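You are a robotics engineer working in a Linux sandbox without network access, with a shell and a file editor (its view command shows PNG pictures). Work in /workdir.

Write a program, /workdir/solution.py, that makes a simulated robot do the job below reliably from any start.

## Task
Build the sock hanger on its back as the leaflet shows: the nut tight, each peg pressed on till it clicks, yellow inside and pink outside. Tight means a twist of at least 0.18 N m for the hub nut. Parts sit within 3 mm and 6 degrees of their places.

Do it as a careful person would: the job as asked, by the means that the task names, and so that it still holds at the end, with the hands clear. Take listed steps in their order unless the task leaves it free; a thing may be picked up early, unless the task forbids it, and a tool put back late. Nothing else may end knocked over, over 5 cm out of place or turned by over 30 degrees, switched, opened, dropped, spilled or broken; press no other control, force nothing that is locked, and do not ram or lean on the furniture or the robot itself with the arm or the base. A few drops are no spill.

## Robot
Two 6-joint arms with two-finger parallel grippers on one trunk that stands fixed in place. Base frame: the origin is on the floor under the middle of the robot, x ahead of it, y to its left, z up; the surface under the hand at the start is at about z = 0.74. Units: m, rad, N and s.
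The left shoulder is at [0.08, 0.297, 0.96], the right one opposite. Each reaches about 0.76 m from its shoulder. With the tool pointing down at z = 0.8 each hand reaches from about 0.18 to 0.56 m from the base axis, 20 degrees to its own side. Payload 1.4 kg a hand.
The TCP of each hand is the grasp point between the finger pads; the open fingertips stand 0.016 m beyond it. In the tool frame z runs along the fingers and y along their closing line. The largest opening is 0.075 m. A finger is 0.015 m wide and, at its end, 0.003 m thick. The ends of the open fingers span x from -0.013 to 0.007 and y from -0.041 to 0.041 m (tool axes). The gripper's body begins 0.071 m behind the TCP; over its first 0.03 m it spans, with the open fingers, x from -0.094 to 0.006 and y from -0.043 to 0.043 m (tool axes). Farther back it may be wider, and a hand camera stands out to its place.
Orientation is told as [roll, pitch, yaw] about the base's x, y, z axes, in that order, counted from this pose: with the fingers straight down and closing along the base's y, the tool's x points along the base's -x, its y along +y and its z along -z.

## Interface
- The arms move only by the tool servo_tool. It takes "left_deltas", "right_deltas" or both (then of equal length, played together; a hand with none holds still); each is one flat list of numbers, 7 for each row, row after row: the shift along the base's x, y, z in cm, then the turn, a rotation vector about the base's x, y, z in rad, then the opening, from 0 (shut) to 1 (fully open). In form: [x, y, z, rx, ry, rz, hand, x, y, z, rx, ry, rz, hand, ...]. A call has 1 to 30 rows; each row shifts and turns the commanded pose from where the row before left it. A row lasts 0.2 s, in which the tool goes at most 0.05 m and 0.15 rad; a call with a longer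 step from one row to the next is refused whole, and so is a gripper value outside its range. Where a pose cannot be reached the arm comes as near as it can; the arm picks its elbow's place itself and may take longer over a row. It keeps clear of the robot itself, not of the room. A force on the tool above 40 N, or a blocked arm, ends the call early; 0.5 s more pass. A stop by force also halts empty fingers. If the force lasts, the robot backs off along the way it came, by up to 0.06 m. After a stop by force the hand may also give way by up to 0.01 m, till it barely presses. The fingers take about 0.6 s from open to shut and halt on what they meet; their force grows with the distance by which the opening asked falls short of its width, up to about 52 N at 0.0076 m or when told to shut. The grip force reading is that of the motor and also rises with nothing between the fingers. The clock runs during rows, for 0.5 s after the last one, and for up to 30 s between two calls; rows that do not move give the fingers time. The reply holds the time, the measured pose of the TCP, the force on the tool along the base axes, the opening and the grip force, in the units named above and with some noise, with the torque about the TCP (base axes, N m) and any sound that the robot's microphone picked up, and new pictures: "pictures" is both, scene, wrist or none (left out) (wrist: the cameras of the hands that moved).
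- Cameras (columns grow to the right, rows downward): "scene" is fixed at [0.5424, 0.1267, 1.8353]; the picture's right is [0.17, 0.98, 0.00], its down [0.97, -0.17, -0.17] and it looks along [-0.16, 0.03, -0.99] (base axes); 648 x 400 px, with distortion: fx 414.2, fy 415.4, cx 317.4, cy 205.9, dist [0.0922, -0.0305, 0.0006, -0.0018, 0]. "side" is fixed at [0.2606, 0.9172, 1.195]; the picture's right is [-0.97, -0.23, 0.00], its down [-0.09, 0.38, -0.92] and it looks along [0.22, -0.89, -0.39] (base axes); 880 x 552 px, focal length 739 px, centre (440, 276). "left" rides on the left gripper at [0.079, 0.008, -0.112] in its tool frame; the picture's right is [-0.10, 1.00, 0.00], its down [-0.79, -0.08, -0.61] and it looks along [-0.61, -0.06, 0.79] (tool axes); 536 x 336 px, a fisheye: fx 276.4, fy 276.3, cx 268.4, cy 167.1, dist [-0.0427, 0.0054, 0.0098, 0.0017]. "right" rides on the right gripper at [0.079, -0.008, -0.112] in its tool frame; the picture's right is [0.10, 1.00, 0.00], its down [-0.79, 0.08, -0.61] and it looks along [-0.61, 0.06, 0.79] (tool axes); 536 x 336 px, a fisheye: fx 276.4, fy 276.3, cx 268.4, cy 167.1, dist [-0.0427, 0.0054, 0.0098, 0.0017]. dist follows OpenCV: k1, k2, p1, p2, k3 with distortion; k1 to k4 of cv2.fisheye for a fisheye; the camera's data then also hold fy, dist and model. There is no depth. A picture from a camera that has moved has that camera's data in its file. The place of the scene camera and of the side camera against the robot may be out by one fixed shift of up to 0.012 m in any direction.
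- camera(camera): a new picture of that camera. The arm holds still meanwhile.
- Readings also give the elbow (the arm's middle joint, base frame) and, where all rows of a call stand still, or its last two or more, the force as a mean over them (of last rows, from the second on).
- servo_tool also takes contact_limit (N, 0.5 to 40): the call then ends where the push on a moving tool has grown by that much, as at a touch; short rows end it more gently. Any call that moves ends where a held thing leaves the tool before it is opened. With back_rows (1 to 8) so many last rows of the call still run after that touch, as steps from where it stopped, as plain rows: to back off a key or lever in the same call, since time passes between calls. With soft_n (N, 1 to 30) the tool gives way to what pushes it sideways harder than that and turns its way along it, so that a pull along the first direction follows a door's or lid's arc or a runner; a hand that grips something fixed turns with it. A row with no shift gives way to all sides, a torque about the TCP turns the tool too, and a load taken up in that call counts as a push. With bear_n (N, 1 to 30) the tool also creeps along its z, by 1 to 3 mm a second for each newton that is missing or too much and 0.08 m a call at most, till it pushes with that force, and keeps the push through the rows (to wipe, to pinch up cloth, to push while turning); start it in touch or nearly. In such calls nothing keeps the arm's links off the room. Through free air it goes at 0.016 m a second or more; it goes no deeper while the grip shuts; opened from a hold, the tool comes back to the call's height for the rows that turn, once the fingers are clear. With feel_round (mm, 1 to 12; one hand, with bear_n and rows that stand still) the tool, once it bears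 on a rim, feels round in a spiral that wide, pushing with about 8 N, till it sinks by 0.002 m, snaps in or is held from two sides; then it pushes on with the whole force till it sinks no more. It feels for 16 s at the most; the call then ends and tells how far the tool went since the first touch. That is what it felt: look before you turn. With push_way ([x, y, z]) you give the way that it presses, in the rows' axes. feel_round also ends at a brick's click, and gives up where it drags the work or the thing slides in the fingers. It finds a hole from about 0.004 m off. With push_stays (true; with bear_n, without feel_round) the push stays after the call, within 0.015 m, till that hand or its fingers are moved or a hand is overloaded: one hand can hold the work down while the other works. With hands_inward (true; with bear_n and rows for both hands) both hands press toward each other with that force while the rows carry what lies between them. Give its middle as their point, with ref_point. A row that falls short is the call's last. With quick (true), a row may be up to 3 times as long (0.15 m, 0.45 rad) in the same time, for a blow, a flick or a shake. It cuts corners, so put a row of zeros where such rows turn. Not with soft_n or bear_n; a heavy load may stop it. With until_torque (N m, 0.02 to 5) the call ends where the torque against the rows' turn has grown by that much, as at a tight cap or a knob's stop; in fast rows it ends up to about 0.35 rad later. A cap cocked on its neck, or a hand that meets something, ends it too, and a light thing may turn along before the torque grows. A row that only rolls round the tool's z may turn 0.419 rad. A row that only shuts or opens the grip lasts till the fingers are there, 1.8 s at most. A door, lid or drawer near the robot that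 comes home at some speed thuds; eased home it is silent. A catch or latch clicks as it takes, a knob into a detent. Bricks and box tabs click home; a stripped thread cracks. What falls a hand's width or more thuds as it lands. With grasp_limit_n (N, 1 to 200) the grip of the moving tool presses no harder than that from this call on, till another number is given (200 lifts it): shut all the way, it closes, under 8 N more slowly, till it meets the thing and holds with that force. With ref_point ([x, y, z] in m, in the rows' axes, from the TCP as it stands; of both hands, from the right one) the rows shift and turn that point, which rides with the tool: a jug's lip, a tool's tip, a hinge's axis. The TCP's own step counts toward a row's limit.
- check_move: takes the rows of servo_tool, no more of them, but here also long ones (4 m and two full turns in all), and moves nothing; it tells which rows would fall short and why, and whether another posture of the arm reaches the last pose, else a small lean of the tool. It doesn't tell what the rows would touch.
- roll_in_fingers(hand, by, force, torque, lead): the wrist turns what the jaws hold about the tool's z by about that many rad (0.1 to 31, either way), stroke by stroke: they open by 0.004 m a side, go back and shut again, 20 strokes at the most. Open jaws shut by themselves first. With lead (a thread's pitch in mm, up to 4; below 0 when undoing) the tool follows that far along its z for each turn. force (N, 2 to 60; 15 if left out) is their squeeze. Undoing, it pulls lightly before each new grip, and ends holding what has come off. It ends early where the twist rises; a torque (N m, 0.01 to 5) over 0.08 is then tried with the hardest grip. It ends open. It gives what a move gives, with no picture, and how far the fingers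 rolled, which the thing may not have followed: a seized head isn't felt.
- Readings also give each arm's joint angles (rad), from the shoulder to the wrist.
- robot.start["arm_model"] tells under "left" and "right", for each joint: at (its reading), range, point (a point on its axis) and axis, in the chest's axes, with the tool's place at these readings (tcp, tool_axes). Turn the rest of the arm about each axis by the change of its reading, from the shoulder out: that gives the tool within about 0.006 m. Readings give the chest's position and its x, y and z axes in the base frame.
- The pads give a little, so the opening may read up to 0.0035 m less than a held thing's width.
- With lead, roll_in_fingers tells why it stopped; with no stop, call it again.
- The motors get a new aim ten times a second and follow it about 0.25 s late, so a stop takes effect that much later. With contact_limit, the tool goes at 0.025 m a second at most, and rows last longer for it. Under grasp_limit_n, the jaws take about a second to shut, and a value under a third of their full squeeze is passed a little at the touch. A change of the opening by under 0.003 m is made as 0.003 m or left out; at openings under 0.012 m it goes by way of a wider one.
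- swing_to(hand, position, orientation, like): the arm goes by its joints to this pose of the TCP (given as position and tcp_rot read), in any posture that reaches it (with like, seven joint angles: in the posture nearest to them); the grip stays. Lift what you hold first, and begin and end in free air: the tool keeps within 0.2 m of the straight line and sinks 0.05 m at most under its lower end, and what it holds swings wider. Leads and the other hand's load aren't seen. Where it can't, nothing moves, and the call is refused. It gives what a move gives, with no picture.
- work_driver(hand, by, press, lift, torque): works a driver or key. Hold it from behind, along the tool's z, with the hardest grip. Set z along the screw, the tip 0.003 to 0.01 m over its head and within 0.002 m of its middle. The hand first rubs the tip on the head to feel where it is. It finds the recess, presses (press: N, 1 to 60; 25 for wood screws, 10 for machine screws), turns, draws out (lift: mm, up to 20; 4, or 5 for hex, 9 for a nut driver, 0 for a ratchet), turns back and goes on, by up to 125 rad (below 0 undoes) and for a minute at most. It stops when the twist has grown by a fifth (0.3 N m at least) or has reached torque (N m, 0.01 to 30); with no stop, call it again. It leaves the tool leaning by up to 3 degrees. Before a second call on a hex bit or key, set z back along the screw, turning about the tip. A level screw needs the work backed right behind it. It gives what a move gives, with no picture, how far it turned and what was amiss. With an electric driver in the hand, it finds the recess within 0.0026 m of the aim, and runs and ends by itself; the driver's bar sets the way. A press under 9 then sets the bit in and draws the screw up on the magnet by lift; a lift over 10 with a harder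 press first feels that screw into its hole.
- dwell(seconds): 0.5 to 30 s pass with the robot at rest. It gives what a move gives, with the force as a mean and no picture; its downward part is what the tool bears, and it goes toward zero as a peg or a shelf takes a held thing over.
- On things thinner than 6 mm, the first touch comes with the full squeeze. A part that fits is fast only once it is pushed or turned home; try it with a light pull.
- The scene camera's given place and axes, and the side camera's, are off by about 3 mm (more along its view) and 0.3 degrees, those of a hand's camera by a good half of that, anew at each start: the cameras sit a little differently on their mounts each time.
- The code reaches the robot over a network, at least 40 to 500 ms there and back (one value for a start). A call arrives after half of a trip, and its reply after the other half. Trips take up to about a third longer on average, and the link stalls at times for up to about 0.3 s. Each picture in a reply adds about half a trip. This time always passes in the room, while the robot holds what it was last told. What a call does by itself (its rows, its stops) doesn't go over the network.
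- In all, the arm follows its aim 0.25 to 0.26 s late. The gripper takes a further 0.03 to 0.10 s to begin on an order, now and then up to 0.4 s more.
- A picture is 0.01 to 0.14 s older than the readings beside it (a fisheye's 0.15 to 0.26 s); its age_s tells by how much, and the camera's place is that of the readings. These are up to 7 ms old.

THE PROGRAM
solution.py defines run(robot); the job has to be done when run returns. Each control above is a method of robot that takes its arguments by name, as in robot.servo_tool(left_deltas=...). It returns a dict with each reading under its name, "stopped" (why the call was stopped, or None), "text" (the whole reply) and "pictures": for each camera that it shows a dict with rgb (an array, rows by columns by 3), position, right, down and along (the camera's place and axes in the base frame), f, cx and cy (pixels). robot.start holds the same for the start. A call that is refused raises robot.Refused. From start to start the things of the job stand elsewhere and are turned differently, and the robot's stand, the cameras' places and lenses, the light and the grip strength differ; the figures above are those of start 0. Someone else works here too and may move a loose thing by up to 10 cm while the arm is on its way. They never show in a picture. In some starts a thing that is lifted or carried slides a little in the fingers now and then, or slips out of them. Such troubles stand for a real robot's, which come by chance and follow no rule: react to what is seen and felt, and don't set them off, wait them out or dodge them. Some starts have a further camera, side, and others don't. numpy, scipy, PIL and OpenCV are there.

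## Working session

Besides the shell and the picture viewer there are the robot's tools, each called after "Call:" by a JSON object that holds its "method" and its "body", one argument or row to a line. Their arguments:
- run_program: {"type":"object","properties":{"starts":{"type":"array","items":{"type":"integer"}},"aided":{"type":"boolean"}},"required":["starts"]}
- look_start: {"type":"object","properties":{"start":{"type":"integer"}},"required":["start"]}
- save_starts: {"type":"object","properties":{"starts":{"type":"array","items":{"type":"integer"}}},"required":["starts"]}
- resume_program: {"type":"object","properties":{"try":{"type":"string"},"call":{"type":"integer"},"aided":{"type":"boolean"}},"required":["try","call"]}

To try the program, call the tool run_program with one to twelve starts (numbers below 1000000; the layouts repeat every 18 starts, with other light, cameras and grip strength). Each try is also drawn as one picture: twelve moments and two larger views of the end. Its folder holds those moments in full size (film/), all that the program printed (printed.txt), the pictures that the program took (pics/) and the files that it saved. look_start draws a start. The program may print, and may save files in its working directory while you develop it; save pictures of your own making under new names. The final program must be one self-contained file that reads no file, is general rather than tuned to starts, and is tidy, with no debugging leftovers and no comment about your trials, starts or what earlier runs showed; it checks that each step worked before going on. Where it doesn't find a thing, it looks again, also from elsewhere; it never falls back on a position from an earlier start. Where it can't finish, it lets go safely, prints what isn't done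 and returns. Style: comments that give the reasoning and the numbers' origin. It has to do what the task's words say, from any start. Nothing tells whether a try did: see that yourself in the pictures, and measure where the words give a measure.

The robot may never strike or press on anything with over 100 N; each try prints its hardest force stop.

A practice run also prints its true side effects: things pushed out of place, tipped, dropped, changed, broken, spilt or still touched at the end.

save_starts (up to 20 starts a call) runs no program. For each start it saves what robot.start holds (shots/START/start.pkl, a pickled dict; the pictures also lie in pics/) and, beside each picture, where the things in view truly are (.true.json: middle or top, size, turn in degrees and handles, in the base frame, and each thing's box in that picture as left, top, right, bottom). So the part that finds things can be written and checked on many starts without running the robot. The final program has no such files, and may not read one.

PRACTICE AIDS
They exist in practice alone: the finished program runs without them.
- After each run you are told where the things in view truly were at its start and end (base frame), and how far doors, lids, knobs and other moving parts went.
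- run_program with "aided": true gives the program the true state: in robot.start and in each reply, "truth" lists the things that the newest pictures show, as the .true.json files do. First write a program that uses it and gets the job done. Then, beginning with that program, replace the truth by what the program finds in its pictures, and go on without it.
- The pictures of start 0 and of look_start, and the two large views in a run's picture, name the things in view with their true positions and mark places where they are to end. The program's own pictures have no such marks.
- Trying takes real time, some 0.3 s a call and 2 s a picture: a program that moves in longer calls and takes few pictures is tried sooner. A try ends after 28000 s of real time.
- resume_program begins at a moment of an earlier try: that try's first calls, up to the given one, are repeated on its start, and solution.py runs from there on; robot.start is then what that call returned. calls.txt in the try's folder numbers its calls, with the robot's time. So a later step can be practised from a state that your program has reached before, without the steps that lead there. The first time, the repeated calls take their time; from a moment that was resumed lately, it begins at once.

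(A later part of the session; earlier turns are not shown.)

```bash
cd /workdir/src; cat a_geometry.py b_models.py c_vision.py
```

```text
"""Builds the sock hanger: hub, four arms, hook, clamp disc, nut, four yellow and four pink pegs.

The arms read their own pose some degrees wrong, so nothing is done blind. Solid models of the
parts are fitted to the edges in the hand cameras' pictures, and one Kalman filter holds the
parts' poses together with each arm's errors. A planner with the arms' kinematics and a height
map of the table picks hand, grip and path. Each step is looked at before the next one begins.

Lengths are in m and angles in rad; only the parts' models are written in mm.
"""
from collections import defaultdict
from itertools import combinations

import cv2
import numpy as np
from scipy.linalg import block_diag
from scipy.optimize import linear_sum_assignment
from scipy.spatial import cKDTree
from scipy.spatial.transform import Rotation

MM = 1e-3
DEG = np.pi / 180
X, Y, Z = np.eye(3)
DOWN = np.diag([-1., 1., -1.])  # the tool's axes where it reads roll = pitch = yaw = 0


# ---------------------------------------------------------------------------------- geometry
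# A pose is a 4 x 4 matrix; most helpers also take stacks of them. A twist is a small motion
# (shift, rotation vector) of a body, told at a given point.

def unit(v):
    return v / (np.linalg.norm(v, axis=-1, keepdims=True) + 1e-12)


def ramp(x, zero, one):
    return np.clip((x - zero) / (one - zero), 0, 1)


def wrap(angle):
    return (angle + np.pi) % (2 * np.pi) - np.pi


def rot(vector):
    vector = np.asarray(vector, float)
    matrices = Rotation.from_rotvec(vector.reshape(-1, 3)).as_matrix()
    return matrices.reshape(*vector.shape[:-1], 3, 3)


def rotvec(R):
    return Rotation.from_matrix(R.reshape(-1, 3, 3)).as_rotvec().reshape(R.shape[:-1])


def pose(p=(0, 0, 0), R=np.eye(3)):
    p = np.asarray(p, float)
    T = np.zeros(np.broadcast_shapes(p.shape[:-1], R.shape[:-2]) + (4, 4))
    T[..., :3, :3], T[..., :3, 3], T[..., 3, 3] = R, p, 1
    return T


def turn(axis, angle):
    return pose(R=rot(np.multiply.outer(angle, axis)))


def inverse(T):
    R = np.swapaxes(T[..., :3, :3], -1, -2)
    return pose(-(R @ T[..., :3, 3:])[..., 0], R)


def carry(T, points):
    """One point, or a row of points, taken along by each pose."""
    if np.ndim(points) == 1:
        return T[..., :3, :3] @ points + T[..., :3, 3]
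    return points @ np.swapaxes(T[..., :3, :3], -1, -2) + T[..., None, :3, 3]


def raised(T, height):
    return pose(np.multiply.outer(height, Z)) @ T


def heading(T):
    return np.arctan2(T[..., 1, 0], T[..., 0, 0])


def twisted(T, twist, at):
    R = rot(twist[3:])
    return pose(at + twist[:3] - R @ at, R) @ T


def twist_between(A, B, at):
    """The twist, told at a point of A, that takes A to B."""
    move = B @ inverse(A)
    return np.r_[carry(move, at) - at, rotvec(move[:3, :3])]


def lever(told_at, wanted_at):
    """The matrix that tells a twist at another point."""
    L = np.eye(6)
    L[:3, 3:] = np.cross(wanted_at - told_at, np.eye(3))
    return L


def twist_axes(R):
    """The matrix that takes a twist from the axes R to those that R is told in."""
    return np.kron(np.eye(2), R)


def spread(shift, angle):
    """Covariance of a twist, from standard deviations in mm and degrees (one or three of each)."""
    return np.diag(np.r_[np.ones(3) * shift * MM, np.ones(3) * angle * DEG] ** 2)


class Linkage:
    """One arm's joints: a slewing base, three parallel pitch joints, a side swing and a roll."""
    USED = [0, 1, 3, 4, 5, 6]  # the third of the seven readings is a joint that this arm lacks
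    # A straighter elbow can hardly move the tool in or out, and its friction reads as great force.
    LEAST_BEND = 0.5

    def __init__(self, model, chest):
        self.at, self.range, axes, points = (
            np.array(model[key])[self.USED] for key in ('at', 'range', 'axis', 'point'))
        self.axes, self.points = unit(axes), points + chest
        self.base = self.points[0]
        self.tool = pose(np.add(model['tcp'], chest), rot(rotvec(np.array(model['tool_axes']).T)))
        # The pitch joints work in an upright plane, in which a point is: outward + 1j * up.
        self.out = np.cross(self.axes[1], Z)
        wrist = self.points[5] + self.axes[5] * ((self.points[4] - self.points[5]) @ self.axes[5])
        self.wrist = carry(inverse(self.tool), wrist)
        chain = np.vstack([self.points[1:4], wrist]) - self.base
        chain = chain @ self.out + 1j * chain[:, 2]
        self.shoulder, self.links = chain[0], np.diff(chain)
        # The two arms are mirror images, so some joints count the other way round.
        self.sense = np.sign([self.axes[0] @ Z, 1, 1, 1, self.axes[4] @ self.out,
                              self.axes[5] @ self.tool[:3, 2]])

    def forward(self, q, with_axes=False):
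        T, axes, points = np.eye(4), [], []
        for i, (axis, point) in enumerate(zip(self.axes, self.points)):
            axes.append(T[..., :3, :3] @ axis)
            points.append(carry(T, point))
            T = T @ pose(point) @ turn(axis, q[..., i] - self.at[i]) @ pose(-point)
        return (T @ self.tool, axes, points) if with_axes else T @ self.tool

    def solve(self, T, offsets):
        """Joint readings for the poses, or the nearest within range, and the room left in rad."""
        wrist = carry(T, self.wrist) - self.base
        out = unit(wrist * [1, 1, 0])
        up, up0 = -T[..., :3, 2], -self.tool[:3, 2]
        pitch = np.angle(((up * out).sum(-1) + 1j * up[..., 2]) / (up0 @ self.out + 1j * up0[2]))
        swing = np.arcsin(up0 @ self.axes[1]) - np.arcsin((up * np.cross(Z, out)).sum(-1))
        span = (wrist * out).sum(-1) + 1j * wrist[..., 2] - self.shoulder
        span = span - self.links[2] * np.exp(1j * pitch)
        a, b = np.abs(self.links[:2])
        cosine = (np.abs(span) ** 2 - a * a - b * b) / (2 * a * b)
        straightest = np.cos(self.LEAST_BEND + offsets[2])
        bend = np.arccos(np.clip(cosine, -1, straightest + 0.04))  # with a little for corrections
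        upper = np.angle(span * (a + b * np.exp(1j * bend)) / self.links[0])
        fore = upper - bend - np.angle(self.links[1] / self.links[0])
        # The roll shows in where the side swing's axis points in the tool's frame.
        axis = (self.axes[4] @ self.out + 1j * self.axes[4][2]) * np.exp(1j * pitch)
        axis = np.einsum('...i,...ij', axis.real[..., None] * out + axis.imag[..., None] * Z,
                         T[..., :3, :2]) @ [1, 1j]
        roll = np.angle((self.axes[4] @ self.tool[:3, :2] @ [1, 1j]) / axis)
        slew = np.angle((out @ [1, 1j, 0]) / (self.out @ [1, 1j, 0]))
        change = np.stack([slew, -upper, upper - fore, fore - pitch, swing, roll], -1)
        q = wrap(self.at + self.sense * change - offsets)
        room = np.minimum(q - self.range[:, 0], self.range[:, 1] - q).min(-1)
        room = np.minimum(room, 2 * (straightest - cosine))
        return np.clip(q, self.range[:, 0] + 0.01, self.range[:, 1] - 0.01), room


# ------------------------------------------------------------------------------------ models

class Solid:
    """Convex pieces (each a pair of outlines, in mm), with points along their outer edges."""

    def __init__(self, pieces, holes=(), spacing=1.5):
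        self.pieces = [np.vstack(piece) * MM for piece in pieces]
        self.holes = [(np.array([x, 0, z]) * MM, radius * MM, facing * Z)
                      for x, z, radius, facing in holes]
        self.corners = np.vstack(self.pieces)
        self.middle = (self.corners.min(0) + self.corners.max(0)) / 2
        squares = (self.corners - self.middle) ** 2
        self.radius = np.sqrt(squares.sum(1).max())
        self.levers = np.sqrt((squares.sum(1)[:, None] - squares).max(0))  # about its three axes
        normals, offsets, edges = [], [], []
        for piece in self.pieces:
            low, high = np.split(piece, 2)
            low1, high1 = np.roll(low, -1, 0), np.roll(high, -1, 0)
            n = unit(1e6 * np.vstack([np.cross(high1 - low, high - low1),
                                      np.cross(low, low1).sum(0), np.cross(high, high1).sum(0)]))
            on = np.vstack([(low + low1 + high + high1) / 4, low.mean(0), high.mean(0)])
            n *= np.sign(((on - piece.mean(0)) * n).sum(1))[:, None]
            normals.append(n)
            offsets.append((n * on).sum(1))
            for i in range(len(low)):
                edges += [(low[i], low1[i], n[i], n[-2]), (high[i], high1[i], n[i], n[-1]),
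                          (low[i], high[i], n[i], n[(i - 1) % len(low)])]
        self.first = np.cumsum([0] + [len(n) for n in normals[:-1]])
        self.normals, self.offsets = np.vstack(normals), np.concatenate(offsets)
        self._sample_edges(*map(np.array, zip(*edges)), spacing * MM)

    def _sample_edges(self, a, b, n1, n2, spacing):
        counts = np.maximum(1, np.round(np.linalg.norm(b - a, axis=1) / spacing)).astype(int)
        k = np.repeat(np.arange(len(a)), counts)
        share = np.concatenate([(np.arange(n) + 0.5) / n for n in counts])
        points, along, n1, n2 = a[k] + (b - a)[k] * share[:, None], unit(b - a)[k], n1[k], n2[k]
        # Where pieces join, an edge is buried, or is a crease between one face and the other piece.
        e, across = 0.2 * MM, unit(n1 - n2)
        covered1 = self.holds(points + e * (across + 0.2 * n1))
        covered2 = self.holds(points + e * (0.2 * n2 - across))
        covered = self.holds(points + e * (n1 + n2))
        crease = covered & (covered1 != covered2)
        n1 = np.where((crease & covered1)[:, None], -n1, n1)
        n2 = np.where((crease & covered2)[:, None], -n2, n2)
        keep = crease | ~(covered1 | covered2 | covered)
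        rows = [np.stack([points, along, n1, n2], 1)[keep]]
        convex = [~crease[keep]]
        for centre, radius, facing in self.holes:
            out, normal = ring(1, 0, 14), np.tile(facing, (14, 1))
            rows.append(np.stack([centre + radius * out, np.cross(normal, out), normal,
                                  normal - 0.01 * out], 1))
            convex.append(np.zeros(14, bool))
        self.points, self.along, self.n1, self.n2 = np.swapaxes(np.vstack(rows), 0, 1)
        self.convex = np.concatenate(convex)
        self.sharp = ((self.n1 * self.n2).sum(1) < 0.6) | ~self.convex

    def holds(self, points):
        beyond = points @ self.normals.T - self.offsets
        return (np.maximum.reduceat(beyond, self.first, 1) < 0).any(1)

    def blocks(self, starts, end):
        """Whether the lines from each start to the end pass through the solid."""
        a = (starts @ self.normals.T - self.offsets).astype(np.float32)
        b = (end @ self.normals.T - self.offsets).astype(np.float32)
        cut = a / (a - b + 1e-12)
        enters = np.maximum.reduceat(np.where(a > 0, np.where(b > 0, 2, cut), 0), self.first, 1)
        leaves = np.minimum.reduceat(np.where(b > 0, cut, 1), self.first, 1)
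        return (enters < leaves).any(1)

    def skin(self, spacing):
        """Points all over the surface, about that many mm apart."""
        points = []
        for piece in self.pieces:
            low, high = np.split(piece, 2)
            rings = [np.tile(low.mean(0), (len(low), 1)), low, high,
                     np.tile(high.mean(0), (len(low), 1))]
            for a, b in zip(rings, rings[1:]):
                for outline in np.linspace(a, b, int(np.abs(b - a).max() / spacing / MM * 2) + 2):
                    sides = np.roll(outline, -1, 0) - outline
                    shares = np.linspace(0, 1, int(np.abs(sides).max() / spacing / MM * 2) + 2)
                    points.append((outline + shares[:, None, None] * sides).reshape(-1, 3))
        points = np.vstack(points)
        points = points[np.argsort(-np.linalg.norm(points - self.middle, axis=1))]
        return points[np.unique(np.round(points / spacing / MM), axis=0, return_index=True)[1]]


def ring(radius, z, n, x=0):
    angles = np.arange(n) * 2 * np.pi / n
    return np.c_[x + radius * np.cos(angles), radius * np.sin(angles), np.full(n, z)]


def cylinder(radius, z0, z1, n, x=0):
    return ring(radius, z0, n, x), ring(radius, z1, n, x)


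def oblong(x0, x1, y0, y1, z):
    return np.array([(x0, y0, z), (x1, y0, z), (x1, y1, z), (x0, y1, z)], float)


def block(x0, x1, half_width, z0, z1):
    return tuple(oblong(x0, x1, -half_width, half_width, z) for z in (z0, z1))


def swung(piece, degrees):
    return tuple(carry(turn(Z, degrees * DEG), outline) for outline in piece)


# The parts' sizes were measured in close pictures from the hand cameras. Each model stands on
# z = 0, the way up that the part is built in, with the hole or stud that locates it at x = 0.
PIN_CIRCLE = 27.0            # radius of the hub's five pins
ARM_SLOTS = (45, 135, 225, 315)  # degrees from the hook's slot
STUDS = dict(yellow=68.2, pink=124.3)  # along an arm, from its hole
BOW = 66.2                   # from the hook's hole to the middle of its bow
BAR_TOP = 16.1
HEAD_TOP = 16.6


def hub_model():
    pieces = [cylinder(43.5, 0, 3.8, 48), cylinder(8, 3.8, 15.3, 24), cylinder(3, 15.3, 38.5, 12)]
    pieces += [swung(cylinder(3, 3.8, 15.2, 12, PIN_CIRCLE), a) for a in (0, *ARM_SLOTS)]
    slots = (0, *ARM_SLOTS, 360)
    for a, b in zip(slots, slots[1:]):  # the rim is straight blocks between the slots
        joints = np.linspace(a + 10.4, b - 10.4, 3 + (b - a) // 90)
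        half = (joints[1] - joints[0]) / 2
        pieces += [swung(block(37.6, 42.5, 41 * np.tan(half * DEG), 3.8, 15.6), angle)
                   for angle in joints[:-1] + half]
    return Solid(pieces)


def bar_model(length, extras):
    """An arm or the hook: a bar whose head, with the hole, is cut back to lie over the hub."""
    pieces = [block(-6.8, 19, 6.35, 5.4, HEAD_TOP), block(19, length, 6.35, 0, BAR_TOP)]
    return Solid(pieces + extras, [(0, HEAD_TOP, 3.3, 1), (0, 5.4, 3.3, -1)])


def on_bow(degrees):
    """A pose on the ground below the hook's bow, with x along the bow."""
    return pose(BOW * MM * X) @ turn(Z, (degrees + 90) * DEG) @ pose(-24.9 * MM * Y)


def hook_model():
    tube = (ring(5.5, 0, 12)[:, [2, 0, 1]] + 5.6 * Z) * MM
    cuts = list(carry(on_bow(np.linspace(-181, 79, 12)), tube) / MM)
    return bar_model(43.6, list(zip(cuts, cuts[1:])))


def peg_model():
    def slab(*outline):
        return tuple(np.insert(np.array(outline), 1, y, 1) for y in (-5.4, 5.4))

    leg = slab((3.5, 12), (9.3, 12), (7.3, 36), (0.7, 36))
    jaws = slab((7.3, 36), (5.2, 62), (0.6, 67), (-0.6, 67), (-5.2, 62), (-7.3, 36))
    return Solid([cylinder(5.9, 0, 9.4, 16), block(-9.3, 9.3, 5.4, 9.4, 12),
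                  leg, swung(leg, 180), jaws])


def finger_model(side, margin):
    """One finger: (z, back edge's x, thickness) from tip to root; its front edge is at x = 7."""
    cuts = [oblong(x - margin, 7 + margin, -margin, thick + margin, z) * [1, side, 1]
            for z, x, thick in ((16, -7, 3), (-10, -27, 7), (-45, -58, 22), (-66, -94, 23))]
    return Solid(list(zip(cuts, cuts[1:])), spacing=50)
< truncated lines 331-356 >
...lour_maps(rgb):
    """For each colour that matters, how surely each pixel has it (0 to 1).

    The ratios of red and blue to green hardly change with shade or exposure. Only under sheen or
    glare do yellow, pink and red fade toward white, and their bounds have to follow.
    """
    light = np.log(cv2.GaussianBlur(rgb.astype(np.float32), (0, 0), 0.7) + 6)
    u, v, top = light[..., 0] - light[..., 1], light[..., 2] - light[..., 1], light.max(2)
    # The mat fills a good part of each picture, and its blue tells the camera's colour cast.
    mat = (v > 0.1) & (np.abs(u + 0.1) < 0.2) & (top > np.log(50))
    if mat.mean() > 0.02:
        cast = ramp(light[..., 1], np.log(250), np.log(228))  # overexposed white has none
        u, v = u - cast * (np.median(u[mat]) + 0.1), v - cast * (np.median(v[mat]) - 0.28)
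    lit, glare = ramp(top, np.log(26), np.log(40)), ramp(light[..., 0], np.log(200), np.log(235))
    sheen = ramp(top, np.log(140), np.log(200))
    purple, green = v / np.maximum(u, 0.1), ramp(u + 0.2 * v, -0.07, -0.13)
    maps = dict(
        teal=ramp(u, -0.28, -0.5) * ramp(v, 0.3, 0.15) * ramp(v - u, 0.2, 0.4) * lit,
        yellow=(ramp(v * (1 + 0.7 * glare), -0.6, -0.9) * ramp(u + 0.15 * glare, 0, 0.1)
                * ramp(u, 0.7, 0.55) * lit),
        pink=ramp(u * (1 + sheen), 0.25, 0.45) * ramp(purple, 0, 0.1) * lit,
        red=(ramp(u * (1 + 3.5 * glare), 0.6, 0.9) * ramp(purple + 0.1 * glare, 0.16, 0.06)
             * ramp(v, -0.45, -0.3) * lit),
        white=((1 - green) * ramp(u * (1 + 0.8 * glare), 0.3, 0.2) * ramp(v, -0.4, -0.28)
               * ramp(v, 0.22, 0.09) * ramp(top, np.log(60), np.log(95))),
        blue=ramp(v, 0.09, 0.22) * ramp(u, 0.17, 0.03) * ramp(u + v, -0.3, -0.1),
        green=green * ramp(v, -0.05, -0.12) * ramp(v, -0.7, -0.55) * ramp(v - u, 0.3, 0.15))
    maps['ground'] = np.maximum(maps['blue'], maps['green'])
    return {name: values.astype(np.float32) for name, values in maps.items()}


def look_up(image, pixels):
    """The image's values between pixels; cv2.remap takes only maps of modest width."""
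    flat = pixels.reshape(-1, 2).astype(np.float32)
    padded = np.pad(flat, ((0, 1024 - len(flat) % 1024), (0, 0))).reshape(-1, 1024, 2)
    values = cv2.remap(image, padded, None, cv2.INTER_LINEAR, borderMode=cv2.BORDER_REPLICATE)
    return values.reshape(-1, *image.shape[2:])[:len(flat)].reshape(
        *pixels.shape[:-1], *image.shape[2:])


class View:
    """A picture with its lens and, in T, the best guess at its camera's pose."""

    def __init__(self, picture):
        self.rgb = picture['rgb'].astype(np.float32)
        self.colours = colour_maps(self.rgb)
        self.size = np.array(self.rgb.shape[1::-1])
        self.pixels = np.dstack(np.meshgrid(*map(np.arange, self.size)))
        self.f = np.array([picture['f'], picture.get('fy', picture['f'])])
        self.centre = np.array([picture['cx'], picture['cy']])
        self.dist = picture.get('dist', np.zeros(5))
        self.fisheye = picture.get('model') == 'fisheye'
        axes = np.c_[picture['right'], picture['down'], picture['along']]
        self.T = self.given = pose(picture['position'], rot(rotvec(axes)))

    def _lens(self, flat):
        """Where the lens puts a ray; rays are told by their angle for a fisheye, else by slope."""
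        k, r2 = self.dist, (flat ** 2).sum(-1, keepdims=True)
        if self.fisheye:
            return flat * (1 + r2 * (k[0] + r2 * (k[1] + r2 * (k[2] + r2 * k[3]))))
        skew = np.array([k[3], k[2]])
        radial = 1 + r2 * (k[0] + r2 * (k[1] + r2 * k[4]))
        return flat * (radial + 2 * (flat @ skew)[..., None]) + r2 * skew

    def project(self, points):
        p = (points - self.T[:3, 3]) @ self.T[:3, :3]
        r = np.linalg.norm(p[..., :2], axis=-1, keepdims=True) + 1e-12
        scale = np.arctan2(r, p[..., 2:]) / r if self.fisheye else 1 / p[..., 2:]
        return self._lens(p[..., :2] * scale) * self.f + self.centre

    def at_height(self, pixels, z):
        """Where the pixels' rays come down to a height; rays that don't are taken far away."""
        flat = wanted = (pixels - self.centre) / self.f
        for _ in range(8):
            flat = flat + 0.8 * (wanted - self._lens(flat))
        r = np.linalg.norm(flat, axis=-1, keepdims=True) + 1e-12
        angle = r if self.fisheye else np.arctan(r)
        rays = np.concatenate([flat / r * np.sin(angle), np.cos(angle)], -1) @ self.T[:3, :3].T
        return self.T[:3, 3] + rays * (z - self.T[2, 3]) / np.minimum(rays[..., 2:], -1e-3)

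    def shows(self, pixels):
        inside = ((pixels > 4) & (pixels < self.size - 5)).all(-1)
        if self.fisheye:  # its corners are dark
            inside &= np.linalg.norm(pixels - self.centre, axis=-1) < 0.52 * self.size[0]
        return inside

    def distance(self, points):
        return np.linalg.norm(points - self.T[:3, 3], axis=-1)

    def blobs(self, colour, where):
        mask = np.uint8(where & (self.colours[colour] > 0.5))
        count, labels = cv2.connectedComponents(
            cv2.morphologyEx(mask, cv2.MORPH_OPEN, np.ones((3, 3))))
        return [labels == k for k in range(1, count)]

    def silhouette(self, solid, T, mask=None, corner=(0, 0)):
        mask = np.zeros(self.size[::-1], np.uint8) if mask is None else mask
        pixels = (self.project(carry(T, solid.corners)) - corner) * 8
        for piece in np.split(pixels, np.cumsum([len(p) for p in solid.pieces[:-1]])):
            cv2.fillConvexPoly(mask, cv2.convexHull(np.int32(piece)), 1, shift=3)
        return mask


class Edges:
    """The points of a solid's edges that a view should show, and how they move with the solid."""

    def __init__(self, view, solid, T, blockers):
        eye = carry(inverse(T), view.T[:3, 3])
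        sight = unit(eye - solid.points)
        f1, f2 = (solid.n1 * sight).sum(1), (solid.n2 * sight).sum(1)
        contour = ((f1 > 0) != (f2 > 0)) & solid.convex
        k = np.flatnonzero(contour | (solid.sharp & (f1 > 0.1) & (f2 > 0.1)))
        bulge = unit(solid.n1[k] + solid.n2[k])
        out = unit(np.cross(solid.along[k], sight[k]))
        out *= np.where((out * bulge).sum(1) < 0, -1, 1)[:, None]
        starts = solid.points[k] + 0.2 * MM * bulge + 0.3 * MM * sight[k]
        seen = ~solid.blocks(starts, eye)
        k, out, starts = k[seen], out[seen], carry(T, starts[seen])
        # On the outline the part's colour ends; other edges have the part on both sides.
        outline = contour[k] & ~solid.blocks(solid.points[k] + MM * out - 0.2 * sight[k], eye)
        points, out = carry(T, solid.points[k]), out @ T[:3, :3].T
        sunk = (points[:, 2] < MAT_TOP + CLOTH) & (solid is not SOLIDS['mat'])
        pixels = view.project(points)
        seen = view.shows(pixels)
        for other, at in blockers:
            back = inverse(at)
            seen[seen] = ~other.blocks(carry(back, starts[seen]), carry(back, view.T[:3, 3]))
        self.whole = outline.sum()
        points, out, along = points[seen], out[seen], solid.along[k[seen]] @ T[:3, :3].T
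        self.pixels, self.outline, self.sunk = pixels[seen], outline[seen], sunk[seen]
        self.along = unit(view.project(points + 0.1 * MM * along) - self.pixels)
        moved = (view.project(points + 0.1 * MM * out) - self.pixels) / (0.1 * MM)
        moved -= self.along * (moved * self.along).sum(1, keepdims=True)
        self.out = unit(moved)
        gain = out * np.linalg.norm(moved, axis=1, keepdims=True)
        self.jacobian = np.c_[gain, np.cross(points - carry(T, solid.middle), gain)]
        # A bar's few end points say as much as the many along its sides.
        self.rarity = 1 / (4 + ((self.out @ self.out[self.outline].T) ** 2).sum(1))

    def across(self, offsets, part=slice(None)):
        return self.pixels[part, None] + offsets[..., None] * self.out[part, None]

    def find(self, view, colour, reach):
        """For each point, how many pixels farther out the picture has an edge, and how clear."""
        steps = np.arange(-reach - 2, reach + 2.01, 0.5)
        lines = self.across(steps)
        rgb = sum(look_up(view.rgb, lines + k * self.along[:, None]) for k in (-0.8, 0, 0.8)) / 3
        slope, ends = np.zeros((2, *rgb.shape[:2]))
        slope[:, 2:-2] = np.linalg.norm(rgb[:, 4:] - rgb[:, :-4], axis=2) / 2
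        own = look_up(view.colours[colour], lines)
        ends[:, 4:-4] = own[:, :-8] * (1 - own[:, 8:])
        peak = (slope >= np.roll(slope, 1, 1)) & (slope > np.roll(slope, -1, 1))
        merit = np.sqrt(slope) * peak * np.where(self.outline[:, None], 0.25 + ends, 1)
        merit *= np.exp(-0.8 * (steps / reach) ** 2) * (np.abs(steps) <= reach)
        rows, best = np.arange(len(merit)), np.clip(merit.argmax(1), 3, len(steps) - 4)
        a, b, c = (slope[rows, best + k] for k in (-1, 0, 1))
        found = steps[best] + np.clip(0.25 * (a - c) / np.minimum(a - 2 * b + c, -1e-6), -1, 1)
        # Blur makes the brighter side look up to half a pixel wider than it is.
        inner, outer = (rgb[rows, best + k] @ [0.3, 0.59, 0.11] for k in (-3, 3))
        found -= 0.5 * (inner - outer) / (inner + outer + 1)
        clear = ramp(b, 3, 14) * (merit[rows, best] > 0)
        return found, clear * np.where(self.outline, 0.3 + 0.7 * ends[rows, best], 0.8)


def scattered(rounds, count, size):
    """Trial steps for a random search: from none to long, each in only some of the directions."""
    random, shape = np.random.default_rng(0), (rounds, count, size)
    lengths = np.linspace(0, 1.5, count)[:, None]
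    return random.normal(size=shape) * (random.random(shape) < 0.6) * lengths


class Fit:
    """A solid's pose fitted to one view, starting from a guess with the given covariance.

    T            the pose found
    seen         the share of the outline that lies in view
    support      the share of that outline which the picture bears out: good, fair or less
    score        edges borne out less edges missed, to choose between look-alike poses
    flawed       whether the solid stands out over bare ground or shows no hole where it has one
    information  and pull: what the picture says about the twist from the guess, for the filter
    """
    LEAST_POINTS = 12
    NOISE = 0.8  # pixels
    SWELL = 0.4  # pixels
    TRIALS = scattered(3, 500, 6)

    def __init__(self, view, solid, colour, guess, covariance, blockers):
        self.T, self.seen, self.support, self.score = guess, 0, 0, -np.inf
        self.good = self.fair = self.flawed = False
        self.information, self.pull = np.zeros((6, 6)), np.zeros(6)
        middle, twist = carry(guess, solid.middle), np.zeros(6)
        edges = Edges(view, solid, guess, blockers)
        if edges.outline.sum() < self.LEAST_POINTS:
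            return
        doubt = np.sqrt(np.average((edges.jacobian @ covariance * edges.jacobian).sum(1),
                                   weights=edges.rarity))
        if doubt > 2:
            twist = self._rough(view.colours[colour], edges, covariance, doubt)
        for reach in [r for r in (14, 8, 5) if r < 2 * doubt] + [3, 2]:
            edges = Edges(view, solid, twisted(guess, twist, middle), blockers)
            if edges.outline.sum() < self.LEAST_POINTS:
                return
            found, clear = edges.find(view, colour, reach)
            J, outline, step, misses = edges.jacobian, edges.outline, np.zeros(6), found
            for _ in range(4):  # least squares, heeding ever less the points that disagree
                weight = clear * np.where(edges.sunk, 0.1, 1) / self.NOISE ** 2
                weight /= 1 + (misses / (reach / 3)) ** 2
                # The whole outline may look too wide or too narrow, which says nothing of distance.
                share = weight * outline / (weight @ outline + self.SWELL ** -2)
                heeded = weight[:, None] * (J - np.outer(outline, share @ J))
                self.information = J.T @ heeded
                self.pull = self.information @ twist + found @ heeded
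                step = covariance @ np.linalg.solve(
                    np.eye(6) + self.information @ covariance, self.pull) - twist
                misses = found - J @ step
                misses -= outline * np.clip(share @ misses, -1, 1)
            twist = twist + step
        slack = np.where(edges.sunk, 2.5, 1)
        match = clear * np.exp(-0.5 * (misses / slack) ** 2)
        self.T = twisted(guess, twist, middle)
        self.seen = edges.outline.sum() / edges.whole
        say = np.sqrt(edges.rarity)
        say /= say[edges.outline].mean()
        # Where the part lies in deep shade, no edge is to be expected.
        inside = edges.across(np.array([-1.5]))[:, 0]
        lit = 0.3 + ramp(look_up(view.rgb, inside).max(1), 30, 70)
        self.support = np.average(match, weights=say * lit * edges.outline)
        self.good, self.fair = self.support > 0.42, self.support > 0.34
        self.edges, self.twist = edges, twist
        bare = look_up(view.colours['ground'], inside) * (1 - clear) * (edges.outline & ~edges.sunk)
        hole = self._hole_contrast(view, solid)
        self.flawed = np.average(bare, weights=say * edges.outline) > 0.1 or hole < -0.3
        self.score = (say * (match - 0.25 - bare))[~edges.sunk].sum() + 60 * hole
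        self.score *= 1 if self.T[2, 2] > 0.6 else 0.8  # most parts lie the right way up

    def _hole_contrast(self, view, solid):
        """How much darker the hole is than the face round it: from -0.5 (no hole) to 0.5."""
        for centre, radius, facing in solid.holes:
            if facing @ unit(carry(inverse(self.T), view.T[:3, 3]) - centre) > 0.55:
                rings = centre + np.array([0.45, 1.55])[:, None, None] * ring(radius, 0, 12)
                pixels = view.project(carry(self.T, rings))
                if view.shows(pixels).all():
                    hole, face = np.median(look_up(view.rgb, pixels).max(2), axis=1)
                    return ramp(hole / (face + 1), 0.95, 0.6) - 0.5
        return 0

    def _rough(self, own, edges, covariance, doubt):
        """Of many likely twists, the one whose outline best parts the colour from the rest."""
        values, vectors = np.linalg.eigh(covariance)
        scale = np.sqrt(np.maximum(values, 0))[:, None] * vectors.T
        shares = np.cumsum(edges.rarity * edges.outline)
        some = np.searchsorted(shares, np.linspace(0.005, 0.995, 80) * shares[-1])
        best = np.zeros(6)
        for trials, gap in zip(self.TRIALS, 1.5 + doubt / np.array([5, 7, 12])):
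            shifts = edges.jacobian[some] @ ((best + trials) @ scale).T
            blurred = cv2.GaussianBlur(own, (0, 0), gap / 2)
            contrast = (look_up(blurred, edges.across(shifts - gap, some))
                        - look_up(blurred, edges.across(shifts + gap, some)))
            merit = contrast.mean(0) - 0.005 * ((best + trials) ** 2).sum(1)
            best = best + trials[merit.argmax()]
        return best @ scale
```

```bash
cd /workdir/src; cat d_state.py
```

```text
# ---------------------------------------------------------------------- what is known, and how well

class Mishap(Exception):
    """A step went otherwise than planned; whoever catches it looks afresh and tries again."""


class Filter:
    """One Kalman filter over the errors of all poses. Each owner keeps its own best guess."""

    def __init__(self):
        self.P, self.owners = np.zeros((0, 0)), []

    def enrol(self, owner, covariance):
        self.P = block_diag(self.P, covariance)
        self.owners.append(owner)
        return slice(len(self.P) - len(covariance), len(self.P))

    def covariance(self, G):
        return G @ self.P @ G.T

    def correct(self, G, information, pull):
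        """Takes in a measurement of G times the errors, given in information form."""
        PG = self.P @ G.T
        gain = PG @ np.linalg.inv(np.eye(len(G)) + information @ G @ PG)
        self.P = self.P - gain @ information @ PG.T
        self.P = (self.P + self.P.T) / 2
        step = gain @ pull
        for owner in self.owners:
            owner.absorb(step[owner.slot])

    def replace(self, slot, G, noise=0):
        """The errors in that slot become G times the present errors, plus fresh noise."""
        A = np.eye(len(self.P))
        A[slot] = G
        self.P = A @ self.P @ A.T
        self.P[slot, slot] += noise


class Part:
    """A part, with its pose T in the frame of its carrier: a hand, another part or the room."""

    def __init__(self, state, kind, colour):
        self.state, self.kind, self.colour, self.solid = state, kind, colour, SOLIDS[kind]
        self.sort, self.T, self.carrier = (kind, colour), None, None
        self.seat = None      # its place on the carrier, once it is mounted
        self.clearest = 0     # how good the best view of it was, since it last moved
        self.inspections = 0
        self.strayed = False  # whether it has come to where it is by a fall or a push
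        self.stuck = 0        # how often no way to move it was found, since it last moved
        self.spoilt = defaultdict(float)  # for each hand, extra costs of grips that have failed
        self.slot = state.enrol(self, np.zeros((6, 6)))

    def __str__(self):
        return f'{self.colour} {self.kind}'

    def frame(self):
        return self.carrier.where() if self.carrier else np.eye(4)

    def holder(self):
        """The hand that carries the part or the whole hanger with it, or None."""
        return self.carrier.holder() if isinstance(self.carrier, Part) else self.carrier

    def where(self):
        if self.T is None:
            raise Mishap(f'the {self} is no longer where it was')
        return self.frame() @ self.T

    def middle(self):
        return carry(self.where(), self.solid.middle)

    def jacobian(self, at):
        """How the part's twist at a point follows from the filter's errors."""
        G = self.carrier.jacobian(at) if self.carrier else np.zeros((6, len(self.state.P)))
        G[:, self.slot] += lever(self.middle(), at) @ twist_axes(self.frame()[:3, :3])
        return G

    def absorb(self, step):
        if self.T is not None:
            self.T = twisted(self.T, step, carry(self.T, self.solid.middle))

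    def put(self, T, covariance, carrier=None):
        """Starts afresh from this pose."""
        self.T, self.carrier = T, carrier
        self.state.replace(self.slot, 0, covariance)

    def give_to(self, carrier):
        """From now on the part moves with this carrier."""
        T, at = self.where(), self.middle()
        G = self.jacobian(at) - (carrier.jacobian(at) if carrier else 0)
        self.carrier = carrier
        self.T = inverse(self.frame()) @ T
        self.state.replace(self.slot, twist_axes(self.frame()[:3, :3].T) @ G)

    def loosen(self, covariance, about=None):
        """The part may have moved on its carrier; the covariance is in the carrier's axes."""
        L = np.eye(6) if about is None else lever(about, carry(self.T, self.solid.middle))
        self.state.P[self.slot, self.slot] += L @ covariance @ L.T

    def tie(self, T, covariance, about):
        """Takes in that the part must lie about so on its carrier."""
        G = np.zeros((6, len(self.state.P)))
        G[:, self.slot] = lever(carry(self.T, self.solid.middle), about)
        information = np.linalg.inv(covariance)
        self.state.correct(G, information, information @ twist_between(self.T, T, about))


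class Hand:
    """An arm: its readings, their errors as far as they are known, and its moves."""
    # The errors, in this order: the joints' zeros, the arm's stand, what these two leave
    # unexplained in the present posture, and the camera's seat on the gripper.
    JOINTS, STAND, LOCAL, SEAT = (slice(k, k + 6) for k in range(0, 24, 6))
    LOCAL_ERROR = spread(0.8, 0.2)
    FULL_OPENING = 0.075
    CAMERA = np.array([0.079, 0, -0.112])  # its place in the tool's frame

    def __init__(self, robot, name, state):
        self.robot, self.name, self.state = robot, name, state
        self.side = 1 if name == 'left' else -1
        self.linkage = Linkage(robot.start['arm_model'][name], robot.start['chest position'])
        self.errors = np.zeros(24)
        self.slot = state.enrol(self, block_diag(
            np.eye(6) * (2 * DEG) ** 2, spread(12, 0.5), self.LOCAL_ERROR, spread(1.8, 0.2)))
        self.q, self.opening = None, self.FULL_OPENING
        self.read(robot.start)
        # It waits at the side, out of the other arm's way and the scene camera's view. Its home,
        # high over the near edge of the table, is a way round anything on the table.
        self.parked = pose([0.26, 0.58 * self.side, 1.0], rot(0.95 * self.side * Z) @ DOWN)
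        self.home = self.solve(pose([0.3, 0.28 * self.side, 1.0], DOWN))[0]

    def read(self, reply):
        q = np.array(reply[self.name + '_joint angles'])[Linkage.USED]
        if self.q is not None:  # the local error is forgotten over about half a radian
            kept = np.exp(-np.linalg.norm(q - self.q) / 0.5)
            local = np.arange(len(self.state.P))[self.slot][self.LOCAL]
            slot = slice(local[0], local[-1] + 1)
            self.errors[self.LOCAL] *= kept
            self.state.replace(slot, kept * np.eye(len(self.state.P))[slot],
                               (1 - kept ** 2) * self.LOCAL_ERROR)
        R = Rotation.from_euler('xyz', reply[self.name + '_tcp_rot']).as_matrix() @ DOWN
        self.q, self.reading = q, pose(reply[self.name + '_position'], R)
        self.width = reply[self.name + '_width']
        self.force = np.array(reply.get(self.name + '_mean force',
                                        reply[self.name + '_wrist_force']))
        self._update()

    def absorb(self, step):
        self.errors += step
        self._update()

    def _update(self):
        self.stand = twisted(np.eye(4), self.errors[self.STAND], self.linkage.base)
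        T, self.axes, self.points = self.linkage.forward(self.q + self.errors[self.JOINTS], True)
        T = self.stand @ T @ inverse(self.linkage.forward(self.q)) @ self.reading
        self.T = twisted(T, self.errors[self.LOCAL], T[:3, 3])

    def where(self):
        return self.T

    def camera(self, view):
        seat = twisted(np.eye(4), self.errors[self.SEAT], np.zeros(3))
        return self.T @ inverse(self.reading) @ view.given @ seat

    def jacobian(self, at, view=None):
        """How the twist of the tool, or of the view's camera, follows from the filter's errors."""
        G = np.zeros((6, len(self.state.P)))
        own = G[:, self.slot]
        own[:, self.JOINTS] = np.c_[np.cross(self.axes, at - np.array(self.points)), self.axes].T
        own[:, self.STAND] = lever(self.linkage.base, at)
        own[:, self.LOCAL] = lever(self.T[:3, 3], at)
        if view:
            own[:, self.SEAT] = lever(view.T[:3, 3], at) @ twist_axes(view.T[:3, :3])
        return G

    def solve(self, T):
        """The joint readings that truly put the tool at these poses, and the room they leave."""
        return self.linkage.solve(inverse(self.stand) @ T, self.errors[self.JOINTS])

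    def tool_at(self, q):
        return self.stand @ self.linkage.forward(q + self.errors[self.JOINTS])

    def reading_for(self, T):
        return self.linkage.forward(self.solve(twisted(T, -self.errors[self.LOCAL], T[:3, 3]))[0])

    def play(self, steps, rest=0, **options):
        """Sends rows of (shift, turn) and then that many still ones."""
        steps = np.vstack([np.reshape(steps, (-1, 6)), np.zeros((max(rest, 1 - len(steps)), 6))])
        rows = np.c_[steps[:, :3] * 100, steps[:, 3:],
                     np.full(len(steps), self.opening / self.FULL_OPENING)]
        for chunk in np.array_split(rows, -(-len(rows) // 30)):
            reply = self.robot.servo_tool(**{self.name + '_deltas': chunk.ravel().tolist()},
                                          **options)
            self.read(reply)
            if reply['stopped']:
                break
        return reply

    def steps_to(self, T, pace):
        """Equal rows for the straight way to a true pose, at most that many m in each."""
        twist = twist_between(self.reading, self.reading_for(T), self.reading[:3, 3])
        rows = int(max(np.linalg.norm(twist[:3]) / pace, np.linalg.norm(twist[3:]) / 0.1)) + 1
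        return np.tile(twist / rows, (rows, 1))

    def steps_round(self, point, angle):
        """Rows that swing the tool about the true upright through a point, as far as it can go."""
        start = self.tool_at(self.q)
        point = carry(start @ inverse(self.T), point)
        turns = turn(Z, np.linspace(0, angle, int(abs(angle) / 0.135) + 2))
        way = pose(point) @ turns @ pose(-point) @ start
        q, room = self.solve(way)
        room = np.minimum(room, self.solve(raised(way, 0.04))[1])  # it has to get away upward
        T = self.linkage.forward(q[:1 + (np.minimum.accumulate(room[1:]) > 0.01).sum()])
        return np.array([twist_between(a, b, a[:3, 3]) for a, b in zip(T, T[1:])])

    def steps_along(self, *paths):
        """Rows along closely sampled paths of the joints, within the limits for one row."""
        steps, last = [], self.linkage.forward(self.q)
        for path in paths:
            for k, T in enumerate(self.linkage.forward(path)):
                twist = twist_between(last, T, last[:3, 3])
                share = max(np.linalg.norm(twist[:3]) / 0.03, np.linalg.norm(twist[3:]) / 0.11)
                if share > (1 if k < len(path) - 1 else 0.1):
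                    rows = int(share / 1.3) + 1
                    steps += [twist / rows] * rows
                    last = T
        return np.array(steps)
```

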